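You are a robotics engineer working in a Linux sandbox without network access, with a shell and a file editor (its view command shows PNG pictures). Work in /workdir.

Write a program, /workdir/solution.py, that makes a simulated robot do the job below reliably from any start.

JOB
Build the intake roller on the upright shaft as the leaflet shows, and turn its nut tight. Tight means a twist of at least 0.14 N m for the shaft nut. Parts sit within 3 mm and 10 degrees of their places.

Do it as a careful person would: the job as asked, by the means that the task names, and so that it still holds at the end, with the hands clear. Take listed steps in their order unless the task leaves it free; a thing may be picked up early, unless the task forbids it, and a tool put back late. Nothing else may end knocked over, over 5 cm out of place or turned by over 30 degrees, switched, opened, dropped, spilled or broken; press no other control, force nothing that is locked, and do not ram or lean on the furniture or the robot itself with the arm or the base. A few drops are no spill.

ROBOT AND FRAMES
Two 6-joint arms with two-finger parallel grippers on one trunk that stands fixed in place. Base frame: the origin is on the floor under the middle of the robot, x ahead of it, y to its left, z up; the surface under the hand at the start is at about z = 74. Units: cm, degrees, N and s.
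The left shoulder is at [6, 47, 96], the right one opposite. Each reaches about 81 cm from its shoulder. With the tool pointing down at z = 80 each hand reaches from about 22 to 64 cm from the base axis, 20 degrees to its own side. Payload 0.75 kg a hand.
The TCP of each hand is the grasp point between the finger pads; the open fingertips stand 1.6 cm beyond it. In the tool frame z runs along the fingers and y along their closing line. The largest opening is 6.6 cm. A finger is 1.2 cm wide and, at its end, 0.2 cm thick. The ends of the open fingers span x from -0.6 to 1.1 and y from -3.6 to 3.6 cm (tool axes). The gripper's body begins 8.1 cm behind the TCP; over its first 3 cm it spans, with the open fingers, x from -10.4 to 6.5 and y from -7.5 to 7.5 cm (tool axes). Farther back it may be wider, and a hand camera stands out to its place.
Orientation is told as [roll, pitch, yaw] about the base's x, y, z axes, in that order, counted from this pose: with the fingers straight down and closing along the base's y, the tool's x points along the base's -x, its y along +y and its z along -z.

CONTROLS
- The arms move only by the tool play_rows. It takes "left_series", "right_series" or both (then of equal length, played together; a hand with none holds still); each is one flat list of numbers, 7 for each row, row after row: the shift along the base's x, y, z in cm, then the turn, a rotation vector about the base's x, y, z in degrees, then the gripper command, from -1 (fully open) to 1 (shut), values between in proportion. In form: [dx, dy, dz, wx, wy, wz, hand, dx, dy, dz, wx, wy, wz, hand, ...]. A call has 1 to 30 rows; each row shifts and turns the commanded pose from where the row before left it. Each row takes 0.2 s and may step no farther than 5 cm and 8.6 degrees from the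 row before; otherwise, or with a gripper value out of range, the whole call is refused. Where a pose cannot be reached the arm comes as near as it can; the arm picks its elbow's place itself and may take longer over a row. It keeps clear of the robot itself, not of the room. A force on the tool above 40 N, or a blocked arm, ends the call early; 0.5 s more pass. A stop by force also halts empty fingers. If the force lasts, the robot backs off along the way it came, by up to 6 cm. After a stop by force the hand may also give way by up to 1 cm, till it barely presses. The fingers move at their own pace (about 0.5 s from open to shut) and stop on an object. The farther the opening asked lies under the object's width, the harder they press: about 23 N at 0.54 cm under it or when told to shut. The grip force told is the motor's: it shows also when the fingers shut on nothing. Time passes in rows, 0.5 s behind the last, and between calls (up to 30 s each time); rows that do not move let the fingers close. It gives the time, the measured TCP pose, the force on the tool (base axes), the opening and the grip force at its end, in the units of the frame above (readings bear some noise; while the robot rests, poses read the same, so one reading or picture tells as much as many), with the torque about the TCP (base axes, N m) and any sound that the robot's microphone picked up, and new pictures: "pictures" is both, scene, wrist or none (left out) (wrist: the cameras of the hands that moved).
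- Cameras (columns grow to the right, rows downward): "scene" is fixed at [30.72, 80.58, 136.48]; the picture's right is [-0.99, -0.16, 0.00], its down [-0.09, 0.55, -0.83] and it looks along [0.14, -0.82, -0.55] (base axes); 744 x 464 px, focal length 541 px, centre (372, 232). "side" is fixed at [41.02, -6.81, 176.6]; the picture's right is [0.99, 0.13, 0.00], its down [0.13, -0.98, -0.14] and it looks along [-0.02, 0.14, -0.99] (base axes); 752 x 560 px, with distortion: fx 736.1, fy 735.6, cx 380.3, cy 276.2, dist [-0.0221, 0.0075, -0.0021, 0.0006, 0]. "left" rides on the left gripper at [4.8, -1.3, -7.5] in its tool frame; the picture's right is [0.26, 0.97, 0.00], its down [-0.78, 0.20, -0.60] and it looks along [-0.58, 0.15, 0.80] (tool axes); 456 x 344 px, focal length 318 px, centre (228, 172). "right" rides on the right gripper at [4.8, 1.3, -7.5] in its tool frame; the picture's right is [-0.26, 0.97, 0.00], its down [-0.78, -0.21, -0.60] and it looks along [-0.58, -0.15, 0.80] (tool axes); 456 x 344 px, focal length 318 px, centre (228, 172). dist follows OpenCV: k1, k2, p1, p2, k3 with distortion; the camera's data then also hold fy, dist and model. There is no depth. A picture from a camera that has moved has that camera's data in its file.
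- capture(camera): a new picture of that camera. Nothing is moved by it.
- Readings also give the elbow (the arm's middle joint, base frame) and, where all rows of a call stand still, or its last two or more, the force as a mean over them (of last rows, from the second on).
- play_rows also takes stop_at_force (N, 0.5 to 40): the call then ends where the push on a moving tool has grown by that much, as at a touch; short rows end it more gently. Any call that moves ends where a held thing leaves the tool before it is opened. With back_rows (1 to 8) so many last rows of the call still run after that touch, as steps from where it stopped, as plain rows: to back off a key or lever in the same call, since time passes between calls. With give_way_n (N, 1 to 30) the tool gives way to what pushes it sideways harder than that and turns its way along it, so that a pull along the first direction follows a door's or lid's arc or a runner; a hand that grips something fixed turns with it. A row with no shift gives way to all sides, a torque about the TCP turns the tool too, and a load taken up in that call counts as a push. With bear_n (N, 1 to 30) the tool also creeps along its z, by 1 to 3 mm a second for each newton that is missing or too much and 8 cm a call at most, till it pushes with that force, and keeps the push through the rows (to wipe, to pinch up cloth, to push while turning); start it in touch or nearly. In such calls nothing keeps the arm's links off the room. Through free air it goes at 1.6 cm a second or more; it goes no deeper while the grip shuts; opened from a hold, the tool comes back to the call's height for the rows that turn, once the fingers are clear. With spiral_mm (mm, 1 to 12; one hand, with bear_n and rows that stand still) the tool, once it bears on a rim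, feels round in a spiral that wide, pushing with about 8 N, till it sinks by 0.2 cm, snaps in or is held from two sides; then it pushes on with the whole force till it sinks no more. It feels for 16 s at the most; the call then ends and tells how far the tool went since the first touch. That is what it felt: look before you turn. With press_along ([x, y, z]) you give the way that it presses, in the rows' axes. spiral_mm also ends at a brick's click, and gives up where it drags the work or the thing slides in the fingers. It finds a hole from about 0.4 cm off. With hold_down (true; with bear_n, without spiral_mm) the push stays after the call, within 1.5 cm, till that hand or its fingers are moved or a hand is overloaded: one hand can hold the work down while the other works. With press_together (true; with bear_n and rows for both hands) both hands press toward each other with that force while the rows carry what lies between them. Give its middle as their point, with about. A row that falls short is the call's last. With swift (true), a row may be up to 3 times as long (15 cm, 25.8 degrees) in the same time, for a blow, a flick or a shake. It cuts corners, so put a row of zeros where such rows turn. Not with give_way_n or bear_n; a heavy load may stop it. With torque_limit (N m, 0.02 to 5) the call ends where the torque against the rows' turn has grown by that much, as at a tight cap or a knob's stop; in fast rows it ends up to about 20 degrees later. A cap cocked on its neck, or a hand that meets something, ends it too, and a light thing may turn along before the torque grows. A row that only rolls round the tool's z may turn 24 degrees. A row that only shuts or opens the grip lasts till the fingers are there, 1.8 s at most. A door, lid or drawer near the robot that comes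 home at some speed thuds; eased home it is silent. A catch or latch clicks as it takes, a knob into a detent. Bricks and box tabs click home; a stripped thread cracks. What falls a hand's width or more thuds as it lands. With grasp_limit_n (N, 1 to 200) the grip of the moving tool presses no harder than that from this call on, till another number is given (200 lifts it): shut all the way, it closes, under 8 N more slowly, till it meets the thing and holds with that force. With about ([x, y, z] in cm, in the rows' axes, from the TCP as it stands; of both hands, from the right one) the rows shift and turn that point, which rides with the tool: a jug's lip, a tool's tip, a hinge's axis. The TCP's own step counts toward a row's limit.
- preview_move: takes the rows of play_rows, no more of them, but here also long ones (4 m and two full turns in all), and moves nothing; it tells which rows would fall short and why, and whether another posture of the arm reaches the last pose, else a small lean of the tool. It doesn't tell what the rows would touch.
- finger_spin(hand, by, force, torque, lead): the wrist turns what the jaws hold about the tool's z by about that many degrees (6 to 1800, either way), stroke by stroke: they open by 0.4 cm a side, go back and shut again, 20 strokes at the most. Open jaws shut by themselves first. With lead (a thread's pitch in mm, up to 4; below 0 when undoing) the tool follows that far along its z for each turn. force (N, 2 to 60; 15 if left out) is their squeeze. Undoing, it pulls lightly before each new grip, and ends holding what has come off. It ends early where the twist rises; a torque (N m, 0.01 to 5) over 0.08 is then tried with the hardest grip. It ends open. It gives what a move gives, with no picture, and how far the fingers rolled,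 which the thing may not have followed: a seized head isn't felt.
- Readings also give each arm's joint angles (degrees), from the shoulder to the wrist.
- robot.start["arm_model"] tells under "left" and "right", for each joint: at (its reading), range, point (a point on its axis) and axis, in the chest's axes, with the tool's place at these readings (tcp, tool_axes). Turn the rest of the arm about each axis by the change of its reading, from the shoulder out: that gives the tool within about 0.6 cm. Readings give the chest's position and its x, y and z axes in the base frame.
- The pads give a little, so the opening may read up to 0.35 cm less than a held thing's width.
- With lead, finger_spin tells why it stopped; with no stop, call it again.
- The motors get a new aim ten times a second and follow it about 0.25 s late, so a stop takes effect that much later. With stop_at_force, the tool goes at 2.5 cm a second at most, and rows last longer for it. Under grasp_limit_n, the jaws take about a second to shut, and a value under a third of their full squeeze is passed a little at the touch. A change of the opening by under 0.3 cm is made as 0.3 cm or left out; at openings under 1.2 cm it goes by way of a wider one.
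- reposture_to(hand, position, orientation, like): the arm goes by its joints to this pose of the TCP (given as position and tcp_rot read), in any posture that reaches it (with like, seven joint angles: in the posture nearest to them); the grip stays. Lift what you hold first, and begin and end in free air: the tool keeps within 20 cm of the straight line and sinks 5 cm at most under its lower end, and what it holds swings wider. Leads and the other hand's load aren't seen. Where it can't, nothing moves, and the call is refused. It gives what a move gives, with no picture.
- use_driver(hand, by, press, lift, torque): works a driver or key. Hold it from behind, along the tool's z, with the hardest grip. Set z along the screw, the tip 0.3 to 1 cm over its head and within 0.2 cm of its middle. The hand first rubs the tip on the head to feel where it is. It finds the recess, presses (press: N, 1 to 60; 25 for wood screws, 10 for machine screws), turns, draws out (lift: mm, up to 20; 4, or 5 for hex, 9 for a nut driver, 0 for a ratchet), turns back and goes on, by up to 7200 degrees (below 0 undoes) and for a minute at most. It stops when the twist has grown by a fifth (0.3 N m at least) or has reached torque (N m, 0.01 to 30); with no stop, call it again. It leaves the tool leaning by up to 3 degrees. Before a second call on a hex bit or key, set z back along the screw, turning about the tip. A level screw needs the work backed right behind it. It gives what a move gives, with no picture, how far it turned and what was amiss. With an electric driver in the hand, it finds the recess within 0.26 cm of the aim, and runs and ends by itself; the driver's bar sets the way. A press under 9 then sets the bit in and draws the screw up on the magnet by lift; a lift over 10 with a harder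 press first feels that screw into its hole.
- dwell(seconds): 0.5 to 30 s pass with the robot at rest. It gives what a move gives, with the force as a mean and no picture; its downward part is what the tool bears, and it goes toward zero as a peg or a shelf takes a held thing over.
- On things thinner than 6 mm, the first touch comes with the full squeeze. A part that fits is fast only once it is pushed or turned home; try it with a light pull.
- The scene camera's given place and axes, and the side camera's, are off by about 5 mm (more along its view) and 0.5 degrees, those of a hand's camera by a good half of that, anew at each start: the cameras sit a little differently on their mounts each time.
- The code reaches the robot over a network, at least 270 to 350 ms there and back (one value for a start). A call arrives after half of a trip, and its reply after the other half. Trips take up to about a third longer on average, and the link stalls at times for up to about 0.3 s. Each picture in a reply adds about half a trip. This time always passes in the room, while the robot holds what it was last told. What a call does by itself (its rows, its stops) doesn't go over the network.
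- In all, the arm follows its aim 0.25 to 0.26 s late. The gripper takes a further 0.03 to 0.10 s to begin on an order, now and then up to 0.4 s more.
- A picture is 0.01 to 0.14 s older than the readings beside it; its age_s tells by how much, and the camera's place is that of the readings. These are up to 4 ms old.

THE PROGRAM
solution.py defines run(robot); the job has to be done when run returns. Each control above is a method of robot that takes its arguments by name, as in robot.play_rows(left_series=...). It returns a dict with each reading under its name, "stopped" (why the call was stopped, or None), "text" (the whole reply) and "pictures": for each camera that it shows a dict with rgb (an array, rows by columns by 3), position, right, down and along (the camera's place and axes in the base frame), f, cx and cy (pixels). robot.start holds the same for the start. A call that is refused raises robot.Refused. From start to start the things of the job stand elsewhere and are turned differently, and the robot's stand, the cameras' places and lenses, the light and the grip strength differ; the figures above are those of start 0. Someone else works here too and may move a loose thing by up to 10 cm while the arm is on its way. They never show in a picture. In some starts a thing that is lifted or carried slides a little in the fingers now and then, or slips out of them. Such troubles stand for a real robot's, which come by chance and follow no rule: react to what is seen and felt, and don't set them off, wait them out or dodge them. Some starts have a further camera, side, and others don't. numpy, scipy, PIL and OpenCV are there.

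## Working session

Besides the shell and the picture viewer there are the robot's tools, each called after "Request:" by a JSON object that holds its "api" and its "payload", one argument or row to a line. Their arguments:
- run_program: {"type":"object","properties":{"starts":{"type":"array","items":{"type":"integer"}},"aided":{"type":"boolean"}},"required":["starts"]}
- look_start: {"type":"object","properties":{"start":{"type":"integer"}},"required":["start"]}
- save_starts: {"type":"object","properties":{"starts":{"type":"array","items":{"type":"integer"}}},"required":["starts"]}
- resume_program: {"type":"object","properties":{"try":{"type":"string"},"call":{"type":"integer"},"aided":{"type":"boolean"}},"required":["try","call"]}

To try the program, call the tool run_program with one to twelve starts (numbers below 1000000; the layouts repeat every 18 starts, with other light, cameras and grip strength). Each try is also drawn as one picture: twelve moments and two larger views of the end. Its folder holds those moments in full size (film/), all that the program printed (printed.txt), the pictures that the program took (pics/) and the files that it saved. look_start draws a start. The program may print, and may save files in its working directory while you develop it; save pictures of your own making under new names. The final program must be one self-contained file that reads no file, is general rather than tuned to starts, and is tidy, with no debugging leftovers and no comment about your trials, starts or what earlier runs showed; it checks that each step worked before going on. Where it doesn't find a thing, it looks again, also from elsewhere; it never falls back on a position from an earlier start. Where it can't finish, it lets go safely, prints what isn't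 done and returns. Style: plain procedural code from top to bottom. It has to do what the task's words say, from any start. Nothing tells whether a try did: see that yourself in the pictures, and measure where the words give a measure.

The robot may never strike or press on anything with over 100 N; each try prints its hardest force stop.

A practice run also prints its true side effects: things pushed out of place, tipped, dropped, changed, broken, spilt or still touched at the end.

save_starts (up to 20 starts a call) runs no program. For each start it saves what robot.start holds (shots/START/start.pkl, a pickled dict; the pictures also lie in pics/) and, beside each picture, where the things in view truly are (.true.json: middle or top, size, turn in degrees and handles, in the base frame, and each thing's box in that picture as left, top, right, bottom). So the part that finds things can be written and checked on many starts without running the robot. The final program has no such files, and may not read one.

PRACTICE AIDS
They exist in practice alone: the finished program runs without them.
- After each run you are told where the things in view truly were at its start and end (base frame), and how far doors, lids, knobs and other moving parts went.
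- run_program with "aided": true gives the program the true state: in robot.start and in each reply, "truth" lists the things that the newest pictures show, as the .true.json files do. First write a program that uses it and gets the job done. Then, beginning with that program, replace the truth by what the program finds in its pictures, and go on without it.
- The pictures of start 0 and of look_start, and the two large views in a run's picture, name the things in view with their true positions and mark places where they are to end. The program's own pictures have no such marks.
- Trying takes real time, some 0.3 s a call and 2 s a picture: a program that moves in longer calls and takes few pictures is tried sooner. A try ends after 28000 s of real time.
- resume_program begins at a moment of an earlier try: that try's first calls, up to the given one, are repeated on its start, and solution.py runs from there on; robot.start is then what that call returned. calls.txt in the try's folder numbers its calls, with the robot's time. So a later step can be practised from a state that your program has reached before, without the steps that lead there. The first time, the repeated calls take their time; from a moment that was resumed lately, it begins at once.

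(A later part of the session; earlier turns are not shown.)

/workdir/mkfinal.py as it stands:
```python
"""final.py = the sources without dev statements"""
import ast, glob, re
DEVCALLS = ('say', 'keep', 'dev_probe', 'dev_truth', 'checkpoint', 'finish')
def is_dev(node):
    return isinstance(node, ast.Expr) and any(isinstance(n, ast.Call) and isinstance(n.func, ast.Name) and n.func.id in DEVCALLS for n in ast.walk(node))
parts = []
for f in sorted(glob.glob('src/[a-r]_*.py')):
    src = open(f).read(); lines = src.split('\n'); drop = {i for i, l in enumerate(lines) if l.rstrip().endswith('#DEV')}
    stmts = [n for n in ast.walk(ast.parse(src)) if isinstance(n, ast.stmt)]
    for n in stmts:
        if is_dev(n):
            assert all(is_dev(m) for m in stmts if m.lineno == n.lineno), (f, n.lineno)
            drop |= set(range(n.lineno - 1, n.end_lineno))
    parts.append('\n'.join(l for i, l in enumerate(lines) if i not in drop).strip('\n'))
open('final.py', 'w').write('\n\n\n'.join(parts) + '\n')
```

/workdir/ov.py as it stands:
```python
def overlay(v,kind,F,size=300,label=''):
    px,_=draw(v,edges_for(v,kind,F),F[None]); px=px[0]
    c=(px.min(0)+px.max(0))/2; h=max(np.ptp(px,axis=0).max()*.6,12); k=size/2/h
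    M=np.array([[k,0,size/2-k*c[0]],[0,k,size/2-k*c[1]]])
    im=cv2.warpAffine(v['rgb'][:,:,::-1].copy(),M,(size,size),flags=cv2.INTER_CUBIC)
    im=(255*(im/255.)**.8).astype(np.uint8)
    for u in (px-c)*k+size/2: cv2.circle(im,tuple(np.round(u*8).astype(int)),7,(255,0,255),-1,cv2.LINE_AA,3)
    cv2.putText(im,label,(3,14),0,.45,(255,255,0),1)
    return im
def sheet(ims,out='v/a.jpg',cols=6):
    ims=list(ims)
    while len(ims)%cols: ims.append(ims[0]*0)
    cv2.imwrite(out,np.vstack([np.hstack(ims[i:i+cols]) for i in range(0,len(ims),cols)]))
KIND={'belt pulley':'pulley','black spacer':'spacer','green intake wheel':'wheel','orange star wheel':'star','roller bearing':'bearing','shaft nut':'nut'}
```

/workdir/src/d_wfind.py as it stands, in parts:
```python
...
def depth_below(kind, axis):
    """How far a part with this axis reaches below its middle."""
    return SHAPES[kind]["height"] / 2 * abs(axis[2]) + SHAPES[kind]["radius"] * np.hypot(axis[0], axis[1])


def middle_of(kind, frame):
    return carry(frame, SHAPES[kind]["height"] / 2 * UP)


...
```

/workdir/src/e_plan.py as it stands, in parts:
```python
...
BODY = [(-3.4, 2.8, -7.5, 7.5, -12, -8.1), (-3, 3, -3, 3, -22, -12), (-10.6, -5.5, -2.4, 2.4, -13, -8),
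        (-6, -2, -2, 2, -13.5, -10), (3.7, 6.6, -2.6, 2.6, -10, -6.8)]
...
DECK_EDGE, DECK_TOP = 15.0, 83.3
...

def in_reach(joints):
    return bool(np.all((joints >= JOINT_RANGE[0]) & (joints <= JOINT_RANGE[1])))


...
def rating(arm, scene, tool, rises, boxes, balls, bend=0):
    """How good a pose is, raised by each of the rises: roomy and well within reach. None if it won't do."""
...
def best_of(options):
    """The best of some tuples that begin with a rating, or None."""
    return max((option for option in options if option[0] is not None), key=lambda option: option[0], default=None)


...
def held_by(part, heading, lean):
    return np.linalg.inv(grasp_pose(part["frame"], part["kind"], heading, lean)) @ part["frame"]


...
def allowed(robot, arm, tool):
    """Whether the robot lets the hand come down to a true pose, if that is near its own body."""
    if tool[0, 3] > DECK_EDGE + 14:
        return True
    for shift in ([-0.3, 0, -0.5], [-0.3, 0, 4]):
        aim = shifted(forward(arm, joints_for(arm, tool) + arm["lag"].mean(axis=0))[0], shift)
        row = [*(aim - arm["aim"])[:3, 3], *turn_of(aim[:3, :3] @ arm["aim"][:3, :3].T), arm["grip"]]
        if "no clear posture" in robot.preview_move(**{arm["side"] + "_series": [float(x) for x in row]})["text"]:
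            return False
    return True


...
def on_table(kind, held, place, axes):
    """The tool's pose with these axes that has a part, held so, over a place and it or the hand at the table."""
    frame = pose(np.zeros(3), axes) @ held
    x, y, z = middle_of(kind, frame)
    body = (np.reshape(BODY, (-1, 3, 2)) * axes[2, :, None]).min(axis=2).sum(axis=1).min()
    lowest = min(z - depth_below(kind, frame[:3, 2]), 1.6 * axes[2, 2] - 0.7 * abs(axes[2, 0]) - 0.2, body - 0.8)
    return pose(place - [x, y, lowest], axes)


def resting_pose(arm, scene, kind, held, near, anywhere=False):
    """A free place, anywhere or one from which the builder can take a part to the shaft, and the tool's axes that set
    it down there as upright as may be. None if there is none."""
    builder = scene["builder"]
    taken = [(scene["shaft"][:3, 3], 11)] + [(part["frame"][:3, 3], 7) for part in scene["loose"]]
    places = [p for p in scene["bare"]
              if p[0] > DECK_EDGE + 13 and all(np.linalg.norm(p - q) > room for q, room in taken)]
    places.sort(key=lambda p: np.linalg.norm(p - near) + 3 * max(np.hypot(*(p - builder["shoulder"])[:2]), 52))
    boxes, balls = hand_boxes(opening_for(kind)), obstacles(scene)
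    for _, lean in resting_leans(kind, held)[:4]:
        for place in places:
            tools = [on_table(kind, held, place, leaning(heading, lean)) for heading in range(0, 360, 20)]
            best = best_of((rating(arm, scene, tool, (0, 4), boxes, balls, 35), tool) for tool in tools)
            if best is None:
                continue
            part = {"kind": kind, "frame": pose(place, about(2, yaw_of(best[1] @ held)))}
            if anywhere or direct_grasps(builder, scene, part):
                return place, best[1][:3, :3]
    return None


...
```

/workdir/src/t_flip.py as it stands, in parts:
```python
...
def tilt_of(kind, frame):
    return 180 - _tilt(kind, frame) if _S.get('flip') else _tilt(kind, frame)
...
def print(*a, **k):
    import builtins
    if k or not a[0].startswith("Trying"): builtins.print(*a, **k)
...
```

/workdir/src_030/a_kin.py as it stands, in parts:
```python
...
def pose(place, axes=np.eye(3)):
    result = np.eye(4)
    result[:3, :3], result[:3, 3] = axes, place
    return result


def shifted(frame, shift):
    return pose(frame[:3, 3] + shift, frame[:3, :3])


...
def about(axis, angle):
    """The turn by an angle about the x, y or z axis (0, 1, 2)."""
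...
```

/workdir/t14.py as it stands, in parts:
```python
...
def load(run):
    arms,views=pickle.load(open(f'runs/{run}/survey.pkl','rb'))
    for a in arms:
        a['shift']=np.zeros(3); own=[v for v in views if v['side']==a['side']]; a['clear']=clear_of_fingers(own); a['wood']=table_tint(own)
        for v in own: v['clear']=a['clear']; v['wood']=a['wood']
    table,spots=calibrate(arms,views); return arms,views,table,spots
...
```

```bash
cd /workdir; for s in 213 0 5 9 16 1; do echo "== $s"; grep -E '^(PICK|SET DOWN|BEARING|MISHAP|FETCHED|HEARD|STOPPED|SURVEY)' runs/035_start$s/dbg.txt | sed -E 's/ @.*//; s/bearing //; s/BEARING set down, //' | cut -c1-100 | paste -sd'|' | sed 's/FETCHED/\nFETCHED/g' | cut -c1-900; done
```

```text
== 213
PICK left 129 -35 tilt 0|HEARD heard: thud|STOPPED stopped in row 20 (left hand): the held thing left the tool; the commanded pose is now the m|MISHAP stopped in row 20 (left hand): the held thing left the tool|PICK left 91 -35 tilt 0|SET DOWN [52.61 23.91 74.6 ] tilt 66 True|flip True [([53.1, 25.3, 74.4], 180)]|PICK left 65 -35 tilt 179|SET DOWN [52.61 26.31 74.6 ] tilt 65 True|flip False [([53.1, 27.4, 74.4], 0)]|PICK left 20 20 tilt 0|
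FETCHED|SET DOWN [52.61 26.31 74.6 ] tilt 1 True|flip False [([52.5, 25.9, 74.4], 0)]|PICK left 51 -35 tilt 0|STOPPED stopped in row 14 (left hand): the held thing left the tool; the commanded pose is now the m|MISHAP stopped in row 14 (left hand): the held thing left the tool
== 0
PICK right -79 -35 tilt 0|SET DOWN [32.3   4.09 74.21] tilt 65 True|flip True [([34.0, 2.8, 74.4], 180)]|PICK left -150 -35 tilt 179|SET DOWN [32.3   4.09 74.21] tilt 65 True|flip False [([34.0, 6.3, 74.4], 0)]|PICK left -64 10 tilt 0|
FETCHED|SET DOWN [32.3   4.09 74.21] tilt 0 True|flip False [([33.0, 4.4, 74.4], 0)]|PICK right -45 -35 tilt 0|SET DOWN [32.3   4.09 74.21] tilt 65 True|flip True [([33.5, 2.5, 74.4], 180)]|PICK left -152 -35 tilt 180|STOPPED None ["left hand out of reach, approached as far as the arm can: row 24 (row 24: the arm wou|MISHAP the left arm fell short|PICK left -152 -35 tilt 180|STOPPED None ["left hand out of reach, approached as far as the arm can: row 24 (row 24: the arm wou|MISHAP the left arm fell short
== 5
PICK left 50 -35 tilt 0|SET DOWN [50.05 18.6  74.06] tilt 65 True|flip True [([48.7, 17.8, 74.4], 180)]|PICK left 55 -35 tilt 179|SET DOWN [50.05 18.6  74.06] tilt 66 True|flip False [([48.8, 17.7, 74.4], 0)]|PICK left -139 30 tilt 0|
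FETCHED|SET DOWN [50.05 18.6  74.06] tilt 1 True|flip False [([50.0, 18.8, 74.4], 0)]|PICK left 47 -35 tilt 0|SET DOWN [50.05 18.6  74.06] tilt 65 True|flip True [([48.6, 17.5, 74.4], 180)]|PICK left 55 -35 tilt 179|SET DOWN [50.05 18.6  74.06] tilt 64 True|flip False [([48.8, 17.7, 74.4], 0)]|PICK left -125 30 tilt 0|
FETCHED|SET DOWN [50.05 18.6  74.06] tilt 0 True|flip False [([50.0, 18.8, 74.4], 0)]|PICK left 61 -35 tilt 0|SET DOWN [50.05 18.6  74.06] tilt 65 True|flip True [([48.9, 17.8, 74.4], 180)]|PICK left 56 -35 tilt 179|SET DOWN [50.05 18.6  74.06] tilt 66 True|flip False [([48.7, 17.5, 74.4], 0)]|PICK left -139 30 tilt 0|
FETCHED|SET DOWN [50.05 18.6  74.06] tilt 1 True|flip False [([49.9, 18.9, 74.4], 0)]
== 9
PICK right 119 -35 tilt 0|SET DOWN [ 42.49 -11.16  73.92] tilt 65 True|flip True [([41.5, -10.3, 74.4], 180)]|PICK right 143 -35 tilt 179|MISHAP the is not where it was|PICK right 127 -35 tilt 180|SET DOWN [ 44.89 -11.16  73.92] tilt 85 True|flip False [([44.1, -10.3, 74.4], 0)]|PICK right 36 0 tilt 0|
FETCHED|SET DOWN [ 42.49 -11.16  73.92] tilt 1 True|flip False [([42.5, -11.2, 74.4], 0)]|PICK right 131 -35 tilt 0|SET DOWN [ 42.49 -11.16  73.92] tilt 66 True|flip True [([41.3, -10.0, 74.4], 180)]|PICK right 157 -35 tilt 180|SET DOWN [ 42.49 -11.16  73.92] tilt 65 True|flip False [([41.3, -9.9, 74.4], 0)]|PICK right 51 0 tilt 0|
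FETCHED|SET DOWN [ 42.49 -11.16  73.92] tilt 0 True|flip False [([42.7, -11.0, 74.4], 0)]
== 16
PICK right -121 -35 tilt 0|SET DOWN [ 52.64 -24.78  73.96] tilt 65 True|flip True [([52.8, -26.5, 74.4], 180)]|PICK right 110 -35 tilt 180|SET DOWN [ 52.64 -24.78  73.96] tilt 66 True|flip False [([51.3, -24.3, 74.4], 0)]|PICK right 85 20 tilt 0|
FETCHED|SET DOWN [ 52.64 -24.78  73.96] tilt 1 True|flip False [([52.6, -24.8, 74.4], 0)]|PICK right -67 -35 tilt 0|SET DOWN [ 52.64 -24.78  73.96] tilt 65 True|flip True [([52.6, -26.0, 74.4], 180)]|PICK right 124 -35 tilt 180|SET DOWN [ 52.64 -24.78  73.96] tilt 61 True|flip False [([51.3, -24.6, 74.4], 0)]|PICK right -29 20 tilt 0|
FETCHED|SET DOWN [ 50.24 -24.78  73.96] tilt 0 True|flip False [([49.9, -24.8, 74.4], 0)]|PICK right -41 -35 tilt 0|SET DOWN [ 50.24 -24.78  73.96] tilt 65 True|flip True [([48.9, -23.7, 74.4], 180)]|PICK right -39 -35 tilt 180|SET DOWN [ 50.24 -24.78  73.96] tilt 66 True|flip False [([49.3, -23.5, 74.4], 0)]|PICK right 84 20 tilt 0|
FETCHED|SET DOWN [ 50.24 -24.78  73.96] tilt 0 True|flip False [([50.0, -24.9, 74.4], 0)]
== 1
PICK right 75 -35 tilt 0|HEARD heard: thud|STOPPED stopped in row 5 (right hand): the held thing left the tool; the commanded pose is now the m|MISHAP stopped in row 5 (right hand): the held thing left the tool|PICK right 61 -35 tilt 0|SET DOWN [ 28.39 -19.89  74.19] tilt 65 True|flip True [([28.7, -21.1, 74.4], 180)]|PICK right 75 -35 tilt 179|SET DOWN [ 28.39 -19.89  74.19] tilt 65 True|flip False [([28.7, -21.2, 74.4], 0)]|PICK right 45 5 tilt 0|
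FETCHED|SET DOWN [ 28.39 -22.29  74.19] tilt 1 True|flip False [([27.7, -22.2, 74.4], 0)]|PICK right 85 -35 tilt 0|SET DOWN [ 28.39 -22.29  74.19] tilt 65 True|flip True [([29.5, -23.5, 74.4], 180)]|PICK right 7 -35 tilt 179|STOPPED stopped in row 8 (right hand): the held thing left the tool; the commanded pose is now the m|MISHAP stopped in row 8 (right hand): the held thing left the tool
```

```bash
cd /workdir; python3 - <<'E'
import pickle
L=pickle.load(open('runs/035_start0/log.pkl','rb'))
for i,(n,kw,r) in enumerate(L):
    if 'out of reach' in r.get('text',''):
        print(i,n,[l for l in r['text'].split('\n') if 'reach' in l or 'joint angles' in l or 'position' in l])
E
grep -v '^  steer' runs/035_start0/dbg.txt | tail -22 | cut -c1-200; grep -c . runs/035_start0/dbg.txt; grep -l "fell short" runs/03[0-4]*/dbg.txt runs/03[23]*/printed.txt runs/029*/dbg.txt
```

```text
208 play_rows ['left_position: [32.44, 1.28, 80.51]', 'left_joint angles: [72.7, 49.5, 0.0, 69.1, -38.1, 71.5, -63.9]', "left hand out of reach, approached as far as the arm can: row 24 (row 24: the arm would meet the robot's body; short by 0.3 cm and 1.0 degrees)", 'right_position: [24.52, -36.91, 106.56]', 'right_joint angles: [26.2, -31.9, 0.0, 118.4, 2.5, 88.0, 24.3]', 'chest position: [-0.02, -0.0, 95.99]']
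213 play_rows ['left_position: [32.45, 1.34, 80.35]', 'left_joint angles: [72.7, 49.7, 0.0, 69.0, -38.1, 71.5, -64.0]', "left hand out of reach, approached as far as the arm can: row 24 (row 24: the arm would meet the robot's body; short by 0.4 cm and 1.0 degrees)", 'right_position: [24.51, -36.94, 106.53]', 'right_joint angles: [26.0, -31.9, 0.0, 118.5, 2.7, 88.0, 24.2]', 'chest position: [-0.02, -0.0, 95.99]']
SET DOWN bearing [32.3   4.09 74.21] tilt 65 True @180 04:17
BEARING set down, flip True [([33.5, 2.5, 74.4], 180)] @189 04:17
travel 2 2.4 [ 24. -38. 106.]
travel 2 2.4 [27.67  8.48 91.16]
travel 2 2.4 [26.59  1.23 91.16]
travel 2 2.4 [34.84  9.95 91.16]
travel 2 2.4 [31.76  3.   81.28]
travel 2 2.4 [31.52  1.51 81.28]
travel 2 2.4 [33.24  3.29 81.28]
EXAMINE bearing [32.7   2.09 74.21] [0.03 0.06 0.4 ] tilt 180 0.82 3 @206 04:18
   keep 27
travel 2 2.4 [ 24.  38. 106.]
PICK bearing left -152 -35 tilt 180 @207 04:18
travel 2 2.4 [32.01  1.76 80.17]
STOPPED None ["left hand out of reach, approached as far as the arm can: row 24 (row 24: the arm would meet the robot's body; short by 0.3 cm and 1.0 degrees)", "left joints allow a turn about the too
MISHAP the left arm fell short @208 04:18
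travel 2 2.4 [ 24.  38. 106.]
PICK bearing left -152 -35 tilt 180 @212 04:18
travel 2 2.4 [32.01  1.76 80.17]
STOPPED None ["left hand out of reach, approached as far as the arm can: row 24 (row 24: the arm would meet the robot's body; short by 0.4 cm and 1.0 degrees)", "left joints allow a turn about the too
MISHAP the left arm fell short @213 04:18
travel 2 2.4 [ 24.  38. 106.]
173
```

```bash
cd /workdir; python3 - <<'E'
p='src/e_plan.py'; s=open(p).read()
s=s.replace('''def in_reach(joints):''','''def body_least(tool, axis):
    """The least coordinate of the gripper's body along an axis of the base."""
    return tool[axis, 3] + (np.reshape(BODY, (-1, 3, 2)) * tool[axis, :3, None]).min(axis=2).sum(axis=1).min()


def near_deck(tool):
    return tool[0, 3] < DECK_EDGE + 13 or body_least(tool, 0) < DECK_EDGE + 6


def in_reach(joints):''')
s=s.replace('''    if tool[0, 3] > DECK_EDGE + 14:
        return True
''','''    if not near_deck(tool):
        return True
''')
s=s.replace('''    frame = pose(np.zeros(3), axes) @ held
    x, y, z = middle_of(kind, frame)
    body = (np.reshape(BODY, (-1, 3, 2)) * axes[2, :, None]).min(axis=2).sum(axis=1).min()
    lowest = min(z - depth_below(kind, frame[:3, 2]), 1.6 * axes[2, 2] - 0.7 * abs(axes[2, 0]) - 0.2, body - 0.8)
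    return pose(place - [x, y, lowest], axes)
''','''    tool = pose(np.zeros(3), axes)
    x, y, z = middle_of(kind, tool @ held)
    tips = 1.6 * axes[2, 2] - 0.7 * abs(axes[2, 0])
    lowest = min(z - depth_below(kind, axes @ held[:3, 2]), tips - 0.2, body_least(tool, 2) - 0.8)
    return shifted(tool, place - [x, y, lowest])
''')
s=s.replace('''    places = [p for p in scene["bare"]
              if p[0] > DECK_EDGE + 13 and all(np.linalg.norm(p - q) > room for q, room in taken)]
''','''    places = [p for p in scene["bare"] if all(np.linalg.norm(p - q) > room for q, room in taken)]
''')
s=s.replace('''            best = best_of((rating(arm, scene, tool, (0, 4), boxes, balls, 35), tool) for tool in tools)
''','''            best = best_of((rating(arm, scene, tool, (0, 4), boxes, balls, 35), tool)
                           for tool in tools if not near_deck(tool))
''')
open(p,'w').write(s)
E
grep -n "def shifted" -A4 src/a_kin.py; cat dv.py; cat > t38.py <<'E'
exec(open('dv.py').read())
import pickle,glob,time
for f in sorted(glob.glob('runs/034_*/ck_0.pkl'))+sorted(glob.glob('runs/030_*/ck_0.pkl')):
    arms,scene=pickle.load(open(f,'rb')); out=[]
    for part in scene['loose']:
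        if part['kind'] not in('bearing','nut','star'): continue
        for arm in arms:
            for lean,flip in ((0,0),(-35,1)):
                if flip and part['kind']!='bearing': continue
                p=dict(part,frame=part['frame']@pose([0,0,.9],about(0,180))) if flip else part
                held=held_by(p,30,lean); t=time.process_time()
                r=resting_pose(arm,dict(scene,loose=[q for q in scene['loose'] if q is not part]),part['kind'],held,part['frame'][:3,3])
                out.append('%s%s%s:%s'%(part['kind'][0],arm['side'][0],'F'*flip,'NONE' if r is None else '%.0f(%.1fs)'%(tilt_of(part['kind'],r[1]@held[:3,:3]),time.process_time()-t)))
    print(f[5:-9],scene['builder']['side'][0],*out)
E
python3 t38.py
```

```text
44:def shifted(frame, shift):
45-    return pose(frame[:3, 3] + shift, frame[:3, :3])
46-
47-
48-def carry(frame, points):
import pickle,sys,time,glob,re
import numpy as np,cv2
for f in sorted(glob.glob('/workdir/src/[a-r]_*.py')): exec(compile(open(f).read(),f,'exec'))
np.set_printoptions(precision=2,suppress=True,linewidth=200)
def say(*a): pass
KEEP=[]
exec(open('/workdir/ov.py').read())
def keep(*a): pass
def unkeep(v):
    if v['rgb'].ndim==3: return v
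    rgb = cv2.imdecode(v['rgb'], 1)
    return dict(v, rgb=rgb, clear=np.unpackbits(v['clear'])[:rgb[..., 0].size].reshape(rgb.shape[:2]) > 0)
DEV=[]
034_start0 l sl:0(0.1s) sr:0(0.1s) nl:0(0.3s) nr:0(0.3s) bl:0(0.2s) blF:65(0.2s) br:0(0.2s) brF:65(0.2s)
034_start1 r sl:0(0.2s) sr:0(0.1s) nl:0(0.3s) nr:0(0.3s) bl:0(0.2s) blF:65(0.2s) br:0(0.2s) brF:65(0.2s)
034_start16 r sl:0(0.1s) sr:0(0.1s) nl:0(0.1s) nr:0(0.1s) bl:0(0.3s) blF:65(0.2s) br:0(0.1s) brF:65(0.1s)
034_start213 l sl:0(0.1s) sr:0(0.1s) nl:0(0.2s) nr:0(0.3s) bl:0(0.1s) blF:65(0.1s) br:0(0.2s) brF:65(0.2s)
034_start3 l sl:0(0.1s) sr:0(0.2s) nl:0(0.3s) nr:0(0.3s) bl:0(0.2s) blF:65(0.2s) br:0(0.2s) brF:65(0.2s)
034_start5 l sl:0(0.1s) sr:0(0.1s) nl:0(0.0s) nr:0(0.0s) bl:0(0.1s) blF:65(0.1s) br:0(0.2s) brF:65(0.1s)
034_start8 r sl:0(0.1s) sr:0(0.1s) nl:0(0.2s) nr:0(0.2s) bl:0(0.3s) blF:65(0.2s) br:0(0.2s) brF:65(0.2s)
034_start9 r sl:0(0.3s) sr:0(0.1s) nl:0(0.4s) nr:0(0.4s) bl:0(0.2s) blF:65(0.2s) br:0(0.2s) brF:65(0.2s)
030_start105 l sl:0(0.1s) sr:0(0.1s) nl:0(0.2s) nr:0(0.3s) bl:0(0.1s) blF:65(0.1s) br:0(0.2s) brF:65(0.2s)
030_start110 r sl:0(0.3s) sr:0(0.1s) nl:0(0.3s) nr:0(0.3s) bl:0(0.2s) blF:65(0.2s) br:0(0.2s) brF:65(0.2s)
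030_start112 r sl:0(0.2s) sr:0(0.1s) nl:0(0.1s) nr:0(0.1s) bl:0(0.2s) blF:65(0.1s) br:0(0.1s) brF:65(0.1s)
030_start113 l sl:0(0.1s) sr:0(0.1s) nl:0(0.0s) nr:0(0.0s) bl:0(0.1s) blF:65(0.1s) br:0(0.2s) brF:65(0.1s)
030_start114 r sl:0(0.2s) sr:0(0.1s) nl:0(0.3s) nr:0(0.1s) bl:0(0.1s) blF:65(0.1s) br:0(0.1s) brF:65(0.1s)
030_start119 r sl:0(0.2s) sr:0(0.1s) nl:0(0.4s) nr:0(0.2s) bl:0(0.2s) blF:65(0.1s) br:0(0.2s) brF:65(0.1s)
030_start122 l sl:0(0.1s) sr:0(0.1s) nl:0(0.3s) nr:0(0.3s) bl:0(0.2s) blF:65(0.2s) br:0(0.2s) brF:65(0.2s)
030_start123 l sl:0(0.1s) sr:0(0.1s) nl:0(0.2s) nr:0(0.3s) bl:0(0.1s) blF:65(0.1s) br:0(0.2s) brF:65(0.2s)
030_start125 r sl:0(0.2s) sr:0(0.1s) nl:0(0.4s) nr:0(0.2s) bl:0(0.1s) blF:65(0.1s) br:0(0.2s) brF:65(0.2s)
030_start41 l sl:0(0.1s) sr:0(0.1s) nl:0(0.0s) nr:0(0.0s) bl:0(0.1s) blF:65(0.1s) br:0(0.2s) brF:65(0.1s)
030_start45 r sl:0(0.3s) sr:0(0.1s) nl:0(0.4s) nr:0(0.4s) bl:0(0.2s) blF:65(0.2s) br:0(0.2s) brF:65(0.2s)
030_start95 l sl:0(0.1s) sr:0(0.1s) nl:0(0.0s) nr:0(0.0s) bl:0(0.1s) blF:65(0.1s) br:0(0.2s) brF:65(0.1s)
```

```bash
cd /workdir; python3 mkfinal.py; python3 lint.py final.py | grep -v 'unused local'; awk 'length>120' final.py | wc -l; grep -c -E 'say\(|dev_|_pk|keep\(|DEV' final.py; wc -l final.py; sed -n 1,135p final.py
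```

```text
unused globals ['run']
long lines []
0
0
1684 final.py
"""Build the intake roller on the upright hex shaft and turn its nut tight.

Units are cm, degrees and N. A pose is a 4 x 4 matrix in the base frame. The joints read some degrees
off, so both arms are first calibrated with their own cameras; from then on every pose is a true one.
"""
import cv2
import numpy as np
from scipy.optimize import least_squares
from scipy.spatial.transform import Rotation

UP = np.array([0.0, 0.0, 1.0])
TOOL_DOWN = np.diag([-1.0, 1.0, -1.0])
OPEN, SHUT = -1.0, 1.0
FULL_OPENING = 6.6
TABLE = 74.0
USUAL_LAG = [[0.08, -0.4, 0.05, 0.1, 0.1, 0.15], [-0.08, -2.0, -0.8, -0.1, -0.45, -0.15]]
LEAST_MOVE = np.array([0.04, 0.25, 0.4, 0.2, 0.3, 0.25])


class Mishap(Exception):
    """A step went wrong and may be tried again."""


class Trouble(Exception):
    """The job cannot be finished."""


# ---------------------------------------------------------------- poses and kinematics

def turn(vector):
    return Rotation.from_rotvec(vector, degrees=True).as_matrix()


def turn_of(matrix):
    return Rotation.from_matrix(matrix).as_rotvec(degrees=True)


def pose(place, axes=np.eye(3)):
    result = np.eye(4)
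    result[:3, :3], result[:3, 3] = axes, place
    return result


def shifted(frame, shift):
    return pose(frame[:3, 3] + shift, frame[:3, :3])


def carry(frame, points):
    return np.asarray(points) @ frame[:3, :3].T + frame[:3, 3]


def wrap(angle, period=360.0):
    return (angle + period / 2) % period - period / 2


def about(axis, angle):
    """The turn by an angle about the x, y or z axis (0, 1, 2)."""
    c, s = np.cos(np.radians(angle)), np.sin(np.radians(angle))
    i, j = (axis + 1) % 3, (axis + 2) % 3
    result = np.eye(3)
    result[i, i], result[i, j], result[j, i], result[j, j] = c, -s, s, c
    return result


def leaning(heading, lean):
    """Tool axes with a level closing line and the fingers leaning towards the heading."""
    return about(2, heading) @ about(1, -lean) @ TOOL_DOWN


def make_arm(start, side):
    model = start["arm_model"][side]
    points = np.array(model["point"]) + start["chest position"]
    tcp = np.array(model["tcp"]) + start["chest position"]
    shoulder, elbow, wrist = points[1], points[3], points[5]
    arm = {"side": side, "sign": np.sign(shoulder[1]), "shoulder": shoulder,
           "links": [np.linalg.norm(b - a) for a, b in ((shoulder, elbow), (elbow, wrist), (wrist, tcp))],
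           "offsets": np.zeros(6), "shift": np.zeros(3), "mount": np.eye(4), "clear": None, "wood": None,
           "lag": np.array(USUAL_LAG), "way": np.full(6, 0.5), "unsure": True, "grip": OPEN, "load": None}
    take_reading(arm, start)
    arm["aim"] = arm["read"]
    arm["camera"] = np.linalg.inv(arm["read"]) @ camera_pose(start["pictures"][side])
    return arm


def forward(arm, joints):
    """The tool pose and the elbow for: heading, shoulder, elbow, forearm roll, wrist, tool roll."""
    upper, fore, hand = arm["links"]
    axes = about(2, joints[0]) @ about(1, joints[1])
    elbow = arm["shoulder"] + upper * axes[:, 2]
    axes = axes @ about(1, joints[2])
    wrist = elbow + fore * axes[:, 2]
    axes = axes @ about(2, joints[3]) @ about(1, joints[4]) @ about(2, joints[5])
    return pose(wrist + hand * axes[:, 2], axes), elbow


def inverse(arm, tool):
    """The joints for a tool pose, elbow up; the elbow's bend is 0 where the pose is out of reach."""
    upper, fore, hand = arm["links"]
    x, y, z = tool[:3, 3] - hand * tool[:3, 2] - arm["shoulder"]
    bend = np.arccos(np.clip((x * x + y * y + z * z - upper ** 2 - fore ** 2) / (2 * upper * fore), -1, 1))
    shoulder = np.arctan2(np.hypot(x, y), z) - np.arctan2(fore * np.sin(bend), upper + fore * np.cos(bend))
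    joints = np.degrees([np.arctan2(y, x), shoulder, bend])
    m = (about(2, joints[0]) @ about(1, joints[1] + joints[2])).T @ tool[:3, :3]
    wrist = [np.arctan2(m[1, 2], m[0, 2]), np.arccos(np.clip(m[2, 2], -1, 1)), np.arctan2(m[2, 1], -m[2, 0])]
    return np.r_[joints, np.degrees(wrist)]


def tool_at(arm, joints):
    """The true tool pose at these joint readings."""
    return shifted(forward(arm, joints + arm["offsets"])[0], arm["shift"])


def joints_for(arm, tool):
    """The joint readings at a true tool pose."""
    return inverse(arm, shifted(tool, -arm["shift"])) - arm["offsets"]


def true_tool(arm):
    return tool_at(arm, inverse(arm, arm["read"]))


def camera_pose(picture):
    axes = np.array([picture["right"], picture["down"], picture["along"]]).T
    return pose(picture["position"], Rotation.from_matrix(axes).as_matrix())


# ---------------------------------------------------------------- moving

def take_reading(arm, reply):
    side = arm["side"]
    axes = Rotation.from_euler("xyz", reply[side + "_tcp_rot"], degrees=True).as_matrix() @ TOOL_DOWN
    arm["read"] = pose(reply[side + "_position"], axes)
    arm["angles"] = list(reply[side + "_joint angles"])
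    arm["width"] = reply[side + "_width"]
    arm["twist"] = -np.dot(reply[side + "_moment"], axes[:, 2])
```

```bash
cd /workdir; a=$(grep -n '^# -.* calib\|^# -.*' final.py | cut -d: -f1 | tr '\n' ' '); echo $a; sed -n '232,540p' final.py
```

```text
28 127 234 326 413 529 834 978 1164 1320 1436 1650


# ---------------------------------------------------------------- calibration

def rays(view, pixels):
    """Directions in the camera's frame."""
    pixels = np.atleast_2d(pixels)
    return np.c_[(pixels - view["centre"]) / view["f"], np.ones(len(pixels))]


def project(view, points):
    local = (np.asarray(points) - view["pose"][:3, 3]) @ view["pose"][:3, :3]
    return local[..., :2] / np.maximum(local[..., 2:], 0.5) * view["f"] + view["centre"]


def clear_of_fingers(views):
    """A mask without the open fingers: they are what stays dark in the pictures of one camera."""
    bright = [v["rgb"].max(axis=2) / np.percentile(v["rgb"].max(axis=2), 90) for v in views]
    dark = (np.percentile(bright, 80, axis=0) < 0.5).astype(np.uint8)
    return 1 - cv2.dilate(cv2.morphologyEx(dark, cv2.MORPH_OPEN, np.ones((3, 3))), np.ones((5, 5)))


def find_matches(views):
    """Rows of (first view, second view, ray in the first, ray in the second) for spots seen twice."""
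    sift = cv2.SIFT_create(contrastThreshold=0.012, enable_precise_upscale=True)
    spots = []
    for view in views:
        keys, marks = sift.detectAndCompute(cv2.cvtColor(view["rgb"], cv2.COLOR_RGB2GRAY),
                                            cv2.erode(view["clear"], np.ones((7, 7))))
        if len(keys) < 2:
            spots.append(None)
            continue
        spots.append((rays(view, [k.pt for k in keys]), np.sqrt(marks / marks.sum(axis=1, keepdims=True))))
    rows = []
    for i, j in zip(*np.triu_indices(len(views), 1)):
        if spots[i] is None or spots[j] is None:
            continue
        pairs = cv2.BFMatcher().knnMatch(spots[i][1], spots[j][1], k=2)
        pairs = np.array([(a.queryIdx, a.trainIdx) for a, b in pairs if a.distance < 0.8 * b.distance])
        if len(pairs) < 8:
            continue
        found = np.c_[np.tile([i, j], (len(pairs), 1)), spots[i][0][pairs[:, 0]], spots[j][0][pairs[:, 1]]]
        rows.append(found[::1 + len(found) // 120])
    return np.vstack(rows)


def cross_rays(poses, matches):
    """For each match: how far its rays miss each other (radians), where they meet, and at what angle."""
    i, j = matches[:, :2].astype(int).T
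    a, b = (np.einsum("nij,nj->ni", poses[k, :3, :3], r / np.linalg.norm(r, axis=1, keepdims=True))
            for k, r in ((i, matches[:, 2:5]), (j, matches[:, 5:8])))
    base = poses[j, :3, 3] - poses[i, :3, 3]
    normal = np.cross(a, b)
    miss = (normal * base).sum(axis=1) / np.hypot(np.linalg.norm(np.cross(base, a), axis=1),
                                                   np.linalg.norm(np.cross(base, b), axis=1))
    sine = np.maximum(np.linalg.norm(normal, axis=1), 1e-6)
    depth = (np.cross(base, b) * normal).sum(axis=1) / sine ** 2
    return miss, poses[i, :3, 3] + depth[:, None] * a, np.where(depth > 4, sine, 0)


def calibrate(arms, views):
    """Fit the joints' offsets and the cameras' mounts. Gives the table's height and the spots seen."""
    matches = find_matches(views)
    spread = np.tile([1, 1, 1, 3, 3, 3] + [0.2] * 3 + [0.3] * 3 + [0.3] * 3, len(arms))

    def poses_for(guess):
        for arm, own in zip(arms, guess.reshape(len(arms), -1)):
            arm["offsets"], arm["mount"], arm["shift"] = own[:6], pose(own[9:12], turn(own[6:9])), own[12:]
            for view in views:
                if view["side"] == arm["side"]:
                    place_view(arm, view)
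        return np.array([view["pose"] for view in views])

    def misses(guess, chosen):
        return cross_rays(poses_for(guess), chosen)[0] * views[0]["f"]

    guess = np.zeros(len(spread))
    for scale in (16, 12, 8, 6, 4, 3, 2, 1.5, 1, 0.7, 0.5, 0.5, 0.4, 0.4):
        _, spots, sine = cross_rays(poses_for(guess), matches)
        chosen = matches[(sine > 0.1) & (spots[:, 2] > 68) & (spots[:, 2] < 108)]
        miss = misses(guess, chosen)
        slope = np.array([misses(guess + step, chosen) - miss for step in np.eye(len(guess)) * 1e-4]).T * 1e4
        weight = 1 / (1 + (miss / scale / 1.5) ** 2) ** 2 / scale ** 2 / 4
        guess -= np.linalg.solve(slope.T @ (slope * weight[:, None]) + np.diag(spread ** -2.0),
                                 slope.T @ (weight * miss) + guess / spread ** 2)
    miss, spots, sine = cross_rays(poses_for(guess), matches)
    good = (abs(miss) * views[0]["f"] < 0.7) & (sine > 0.2)
    heights = spots[good, 2]
    table = TABLE
    for band in (1.0, 0.5, 0.3, 0.2, 0.2, 0.15):
        table = np.average(heights, weights=np.exp(-0.5 * ((heights - table) / band) ** 2) + 1e-12)
    return table, spots[good]


# ---------------------------------------------------------------- the parts' shapes
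# A part's frame has its origin in the middle of its underside, z up and x towards a flat of its bore.
# A part that looks different when turned over has that shape as "over".

def ring(radius, z, count=36):
    """Edge samples of a circle, as rows of point and tangent."""
    a = np.linspace(0, 2 * np.pi, count, endpoint=False)
    return np.c_[radius * np.cos(a), radius * np.sin(a), np.full(count, z), -np.sin(a), np.cos(a), np.zeros(count)]


def line(a, b, count):
    a, b = np.array(a, float), np.array(b, float)
    return np.c_[a + np.outer((np.arange(count) + 0.7) / (count + 0.4), b - a),
                 np.tile((b - a) / np.linalg.norm(b - a), (count, 1))]


def repeated(corners, z, count, times=6):
    """Edge samples of a level chain of corners that is repeated round the axis."""
    chain = np.vstack([line([*a, z], [*b, z], count) for a, b in zip(corners, corners[1:])])
    return np.vstack([(chain.reshape(-1, 3) @ about(2, 360 * k / times).T).reshape(-1, 6) for k in range(times)])


def hexagon(apothem, z, count=6):
    return repeated([(apothem, -apothem / np.sqrt(3)), (apothem, apothem / np.sqrt(3))], z, count)


def wall(radius, low, high, eye):
    """What shows of an upright cylinder below its top: the near half of its foot and its two flanks."""
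    foot = ring(radius, low)
    edges = [foot[foot[:, :2] @ eye[:2] > 1.05 * radius ** 2]]
    if np.hypot(*eye[:2]) > 1.5 * radius and high - low > 0.4:
        for way in (-1, 1):
            a = np.arctan2(eye[1], eye[0]) + way * np.arccos(radius / np.hypot(*eye[:2]))
            x, y = radius * np.cos(a), radius * np.sin(a)
            edges.append(line([x, y, low], [x, y, high], 4))
    return np.vstack(edges)


ORDER = ["pulley", "spacer", "wheel", "spacer", "star", "spacer", "wheel", "bearing", "nut"]
BORE = 0.675
STAR_ARM = [(1.0, -0.53), (2.75, -0.24), (2.86, 0.0), (2.75, 0.24), (1.0, 0.53)]
WINDOW = [(1.24, -0.37), (1.24, 0.37), (2.01, 0.83), (2.17, 0.0), (2.01, -0.83), (1.24, -0.37)]
SHAPES = {
    "pulley": {"radius": 2.15, "height": 1.7, "hex": True, "walls": [(2.15, 0.0, 0.12)],
               "top": np.vstack([ring(2.15, 1.7, 48), hexagon(BORE, 1.7, 7)])},
    "spacer": {"radius": 1.1, "height": 1.6, "hex": False, "walls": [(1.08, 0.0, 1.6)],
               "top": np.vstack([ring(1.08, 1.6), ring(0.78, 1.6)])},
    "wheel": {"radius": 2.54, "height": 2.0, "hex": True, "walls": [(2.54, 0.0, 2.0)],
              "top": np.vstack([ring(2.54, 2.0, 48), hexagon(BORE, 2.0, 5), repeated(WINDOW, 2.0, 3)])},
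    "star": {"radius": 2.88, "height": 1.4, "hex": True, "walls": [],
             "top": np.vstack([repeated(STAR_ARM[:2], 1.4, 8), repeated(STAR_ARM[1:4], 1.4, 1),
                               repeated(STAR_ARM[3:], 1.4, 8), hexagon(BORE, 1.4, 5)])},
    "bearing": {"radius": 1.43, "height": 0.9, "hex": True, "walls": [(1.58, 0.0, 0.15)],
                "top": np.vstack([ring(1.41, 0.9), ring(1.21, 0.9), ring(0.92, 0.9), hexagon(BORE, 0.9, 7)]),
                "over": {"walls": [(1.41, 0.0, 0.75)],
                         "top": np.vstack([ring(1.58, 0.9), ring(1.21, 0.9), ring(0.92, 0.9), hexagon(BORE, 0.9, 7)])}},
    "nut": {"radius": 1.28, "height": 1.3, "hex": False, "walls": [(1.27, 0.3, 1.3)],
            "top": np.vstack([ring(1.27, 1.3, 48), ring(0.415, 1.3, 24)]),
            "over": {"walls": [(1.27, 0.0, 1.0), (0.75, 1.0, 1.3)],
                     "top": np.vstack([ring(1.27, 1.0, 48), ring(0.415, 1.3, 24)])}},
}
PLATE, SHAFT_FLAT, STUB_RADIUS = 4.1, 0.635, 0.38
COLLAR_TOP, HEX_TOP, SHAFT_TIP = 3.6, 16.05, 17.4
NUT_START, PITCH, HARD_GRIP = 17.2, 0.125, 40
NUT_GRIP, SEATED, TIGHT = 2.48, 0.1, 0.14
LEAFLET_SLOPE, LEAFLET_HEIGHT = 0.55, 27.0


def outline(kind, eye):
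    """The edges of a part that show from the eye, both in the part's frame."""
    if kind == "plate":
        return np.vstack([repeated([(PLATE, -PLATE), (PLATE, PLATE)], 0.6, 20, 4), ring(1.3, COLLAR_TOP, 24)])
    if kind == "shaft":
        corners = np.array([about(2, 30 + 60 * k)[:2, 0] for k in range(6)]) * SHAFT_FLAT / np.cos(np.pi / 6)
        across = np.cross(np.c_[corners, np.zeros(6)], eye)[:, 2] / np.linalg.norm(corners - eye[:2], axis=1)
        shown = {np.argmax(across), np.argmin(across), *np.flatnonzero(corners @ eye[:2] > 0.3 * np.hypot(*eye[:2]))}
        rim = hexagon(SHAFT_FLAT, HEX_TOP, 5)
        return np.vstack([line([*corners[k], HEX_TOP - 5], [*corners[k], HEX_TOP], 16) for k in shown]
                         + [rim[rim[:, :2] @ eye[:2] > 0], ring(0.25, SHAFT_TIP, 16),
                            wall(STUB_RADIUS, HEX_TOP + 0.3, SHAFT_TIP - 0.2, eye)[-8:]])
    shape, flip, lift = SHAPES[kind], np.ones(3), np.zeros(3)
    if eye[2] < shape["height"] / 2:
        shape, flip, lift = shape.get("over", shape), np.array([1, -1, -1]), shape["height"] * UP
    edges = np.vstack([shape["top"]] + [wall(*cylinder, eye * flip + lift) for cylinder in shape["walls"]])
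    return np.c_[edges[:, :3] * flip + lift, edges[:, 3:] * flip]


# ---------------------------------------------------------------- fitting a shape to pictures

def sample(image, pixels, outside=0):
    """Interpolate an image at an array of pixels."""
    flat = pixels.reshape(-1, 2)
    rows = np.resize(flat, (-(-len(flat) // 1024), 1024, 2)).astype(np.float32)
    values = cv2.remap(image, rows, None, cv2.INTER_LINEAR, borderValue=(outside,) * 4)
    return values.reshape(-1, *image.shape[2:])[:len(flat)].reshape(pixels.shape[:-1] + image.shape[2:])


def edge_strength(view, pixels, normals):
    """How sharply the picture changes across the given normals, more than along them."""
    if "slopes" not in view:
        study(view)
    x, y = (sample(slope, pixels) for slope in view["slopes"])
    across = np.linalg.norm(x * normals[..., :1] + y * normals[..., 1:], axis=-1)
    along = np.linalg.norm(y * normals[..., :1] - x * normals[..., 1:], axis=-1)
    return np.maximum(across - 0.7 * along, 0)


def in_sight(view, pixels):
    return sample(view["clear"].astype(np.float32), pixels) > 0.99


def draw(view, edges, frames):
    """The pixels and normals of edge samples, for each of several poses of their part."""
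    points = edges[:, :3] @ frames[:, :3, :3].transpose(0, 2, 1) + frames[:, None, :3, 3]
    pixels = project(view, points)
    along = project(view, points + 0.02 * edges[:, 3:] @ frames[:, :3, :3].transpose(0, 2, 1)) - pixels
    return pixels, along[..., ::-1] * [-1, 1] / (np.linalg.norm(along, axis=-1, keepdims=True) + 1e-9)


def past_shaft(view, points):
    """Which points the shaft does not hide, in a view that knows where it stands."""
    if "shaft" not in view:
        return np.ones(len(points), bool)
    eye = view["pose"][:3, 3]
    share = (view["shaft"][2] + HEX_TOP - points[:, 2]) / np.maximum(eye[2] - points[:, 2], 1)
    sights = points[:, None] + np.linspace(0.1, 1, 10)[:, None] * (share[:, None] * (eye - points))[:, None]
    return (np.linalg.norm((sights - view["shaft"])[..., :2], axis=2).min(axis=1) > 0.7) | (share < 0)


def edges_for(view, kind, frame):
    edges = outline(kind, carry(np.linalg.inv(frame), view["pose"][:3, 3]))
    return edges[past_shaft(view, carry(frame, edges[:, :3]))]


def nudged(frame, changes, axes=np.eye(3), pivot=0.0):
    """Poses shifted along and turned about the axes, by rows of six, round a point on the part's own axis."""
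    changes = np.atleast_2d(changes)
    frames = np.tile(np.eye(4), (len(changes), 1, 1))
    frames[:, :3, :3] = turn(changes[:, 3:] @ axes.T) @ frame[:3, :3]
    frames[:, :3, 3] = carry(frame, pivot * UP) + changes[:, :3] @ axes.T - pivot * frames[:, :3, 2]
    return frames


def lattice(*ranges):
    """All rows of six within the given (half width, step) pairs; 0 stands for no range."""
    steps = [np.arange(-round(r[0] / r[1]), round(r[0] / r[1]) + 1) * r[1] if r else [0.0] for r in ranges]
    return np.stack(np.meshgrid(*steps), axis=-1).reshape(-1, 6)


def edge_score(views, kind, frames, every=1):
    """For each pose: how much of the outline lies on edges in the pictures, from 0 to 1."""
    total, count = np.zeros(len(frames)), np.full(len(frames), 5.0)
    for view in views:
        pixels, normals = draw(view, edges_for(view, kind, frames[len(frames) // 2])[::every], frames)
        strength, seen = edge_strength(view, pixels, normals), in_sight(view, pixels)
        total += (seen * strength / (strength + 0.25)).sum(axis=1)
        count += seen.sum(axis=1)
    return total / count


def refine(views, kind, frame, change, spread, axes=np.eye(3), pivot=0.0):
    """Draw the outline onto the nearest edges. Gives the change of pose and the share of edges found."""
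    spread = np.maximum(spread, 1e-4)
    change, found = np.array(change, float), np.zeros(1)
    for span in (3.0, 2.5, 2.0, 1.5, 1.5, 1.5):
        frames = nudged(frame, change + np.vstack([np.zeros(6), np.eye(6) * 0.01]), axes, pivot)
        steps = np.linspace(-span, span, 25)
        slopes, gaps, peaks = [], [], []
        for view in views:
            pixels, normals = draw(view, edges_for(view, kind, frames[0]), frames)
            seen = in_sight(view, pixels[0])
            if not seen.any():
                continue
            pixels, normal = pixels[:, seen], normals[0, seen]
            profile = edge_strength(view, pixels[0][:, None] + steps[:, None] * normal[:, None], normal[:, None])
            summit = np.zeros(profile.shape, bool)
            summit[:, 1:-1] = (profile[:, 1:-1] >= profile[:, 2:]) & (profile[:, 1:-1] > profile[:, :-2])
            best = np.argmax(summit * np.sqrt(profile) * np.exp(-0.5 * (steps / span) ** 2), axis=1)
            peaks.append((summit * profile)[np.arange(len(best)), best])
            gaps.append(steps[best])
            slopes.append(((pixels[1:] - pixels[0]) * normal).sum(axis=2).T / 0.01)
        if not slopes:
            break
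        slope, gap, peak = np.vstack(slopes), np.concatenate(gaps), np.concatenate(peaks)
        weight = peak / (peak + 0.25) / (1 + (gap / (0.4 * span)) ** 2) * 0.5
        change += np.linalg.solve(slope.T @ (slope * weight[:, None]) + np.diag(spread ** -2.0),
                                  slope.T @ (weight * gap) - change / spread ** 2)
        found = (peak > 0.1) & (abs(gap) < 1.0)
    return change, found.mean()


def fit(views, kind, frame, changes, spread, axes=np.eye(3), pivot=0.0):
    """The best of the tried changes of a part's pose, refined. Gives the pose and the share of edges found."""
    scores = np.concatenate([edge_score(views, kind, nudged(frame, some, axes, pivot))
                             for some in np.array_split(changes, 1 + len(changes) // 1500)])
    change, support = refine(views, kind, frame, changes[np.argmax(scores)], spread, axes, pivot)
    return nudged(frame, change, axes, pivot)[0], support


def yaw_of(frame):
    return np.degrees(np.arctan2(frame[1, 0], frame[0, 0]))


# ---------------------------------------------------------------- finding things by their colour
# A tint is log(red / green), log(blue / green) and log(green), counted from those of the bare table.
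# For each thing: the tint of its top, the spread of that tint, and the radii between which it shows.

LOOKS = {
    "wheel": ((-0.70, -0.17, -0.2), (0.18, 0.20, 0.60), (0.7, 2.4)),
    "star": ((0.37, -0.33, -0.3), (0.13, 0.20, 0.60), (0.7, 1.7)),
    "pulley": ((-0.16, 0.33, 0.1), (0.08, 0.11, 0.45), (0.9, 2.0)),
    "nut": ((0.04, -0.42, -0.25), (0.10, 0.15, 0.50), (0.5, 1.15)),
    "spacer": ((-0.05, 0.15, -1.2), (0.15, 0.25, 0.35), (0.5, 1.0)),
    "bearing": ((0.08, 0.27, -0.25), (0.22, 0.11, 0.45), (0.75, 1.35)),
    "plate": ((-0.24, 0.43, -0.65), (0.14, 0.18, 0.50), (1.5, 3.9)),
```

```bash
cd /workdir; cp final.py solution.py; cp final.py final_036.py
```

```text
(no output)
```

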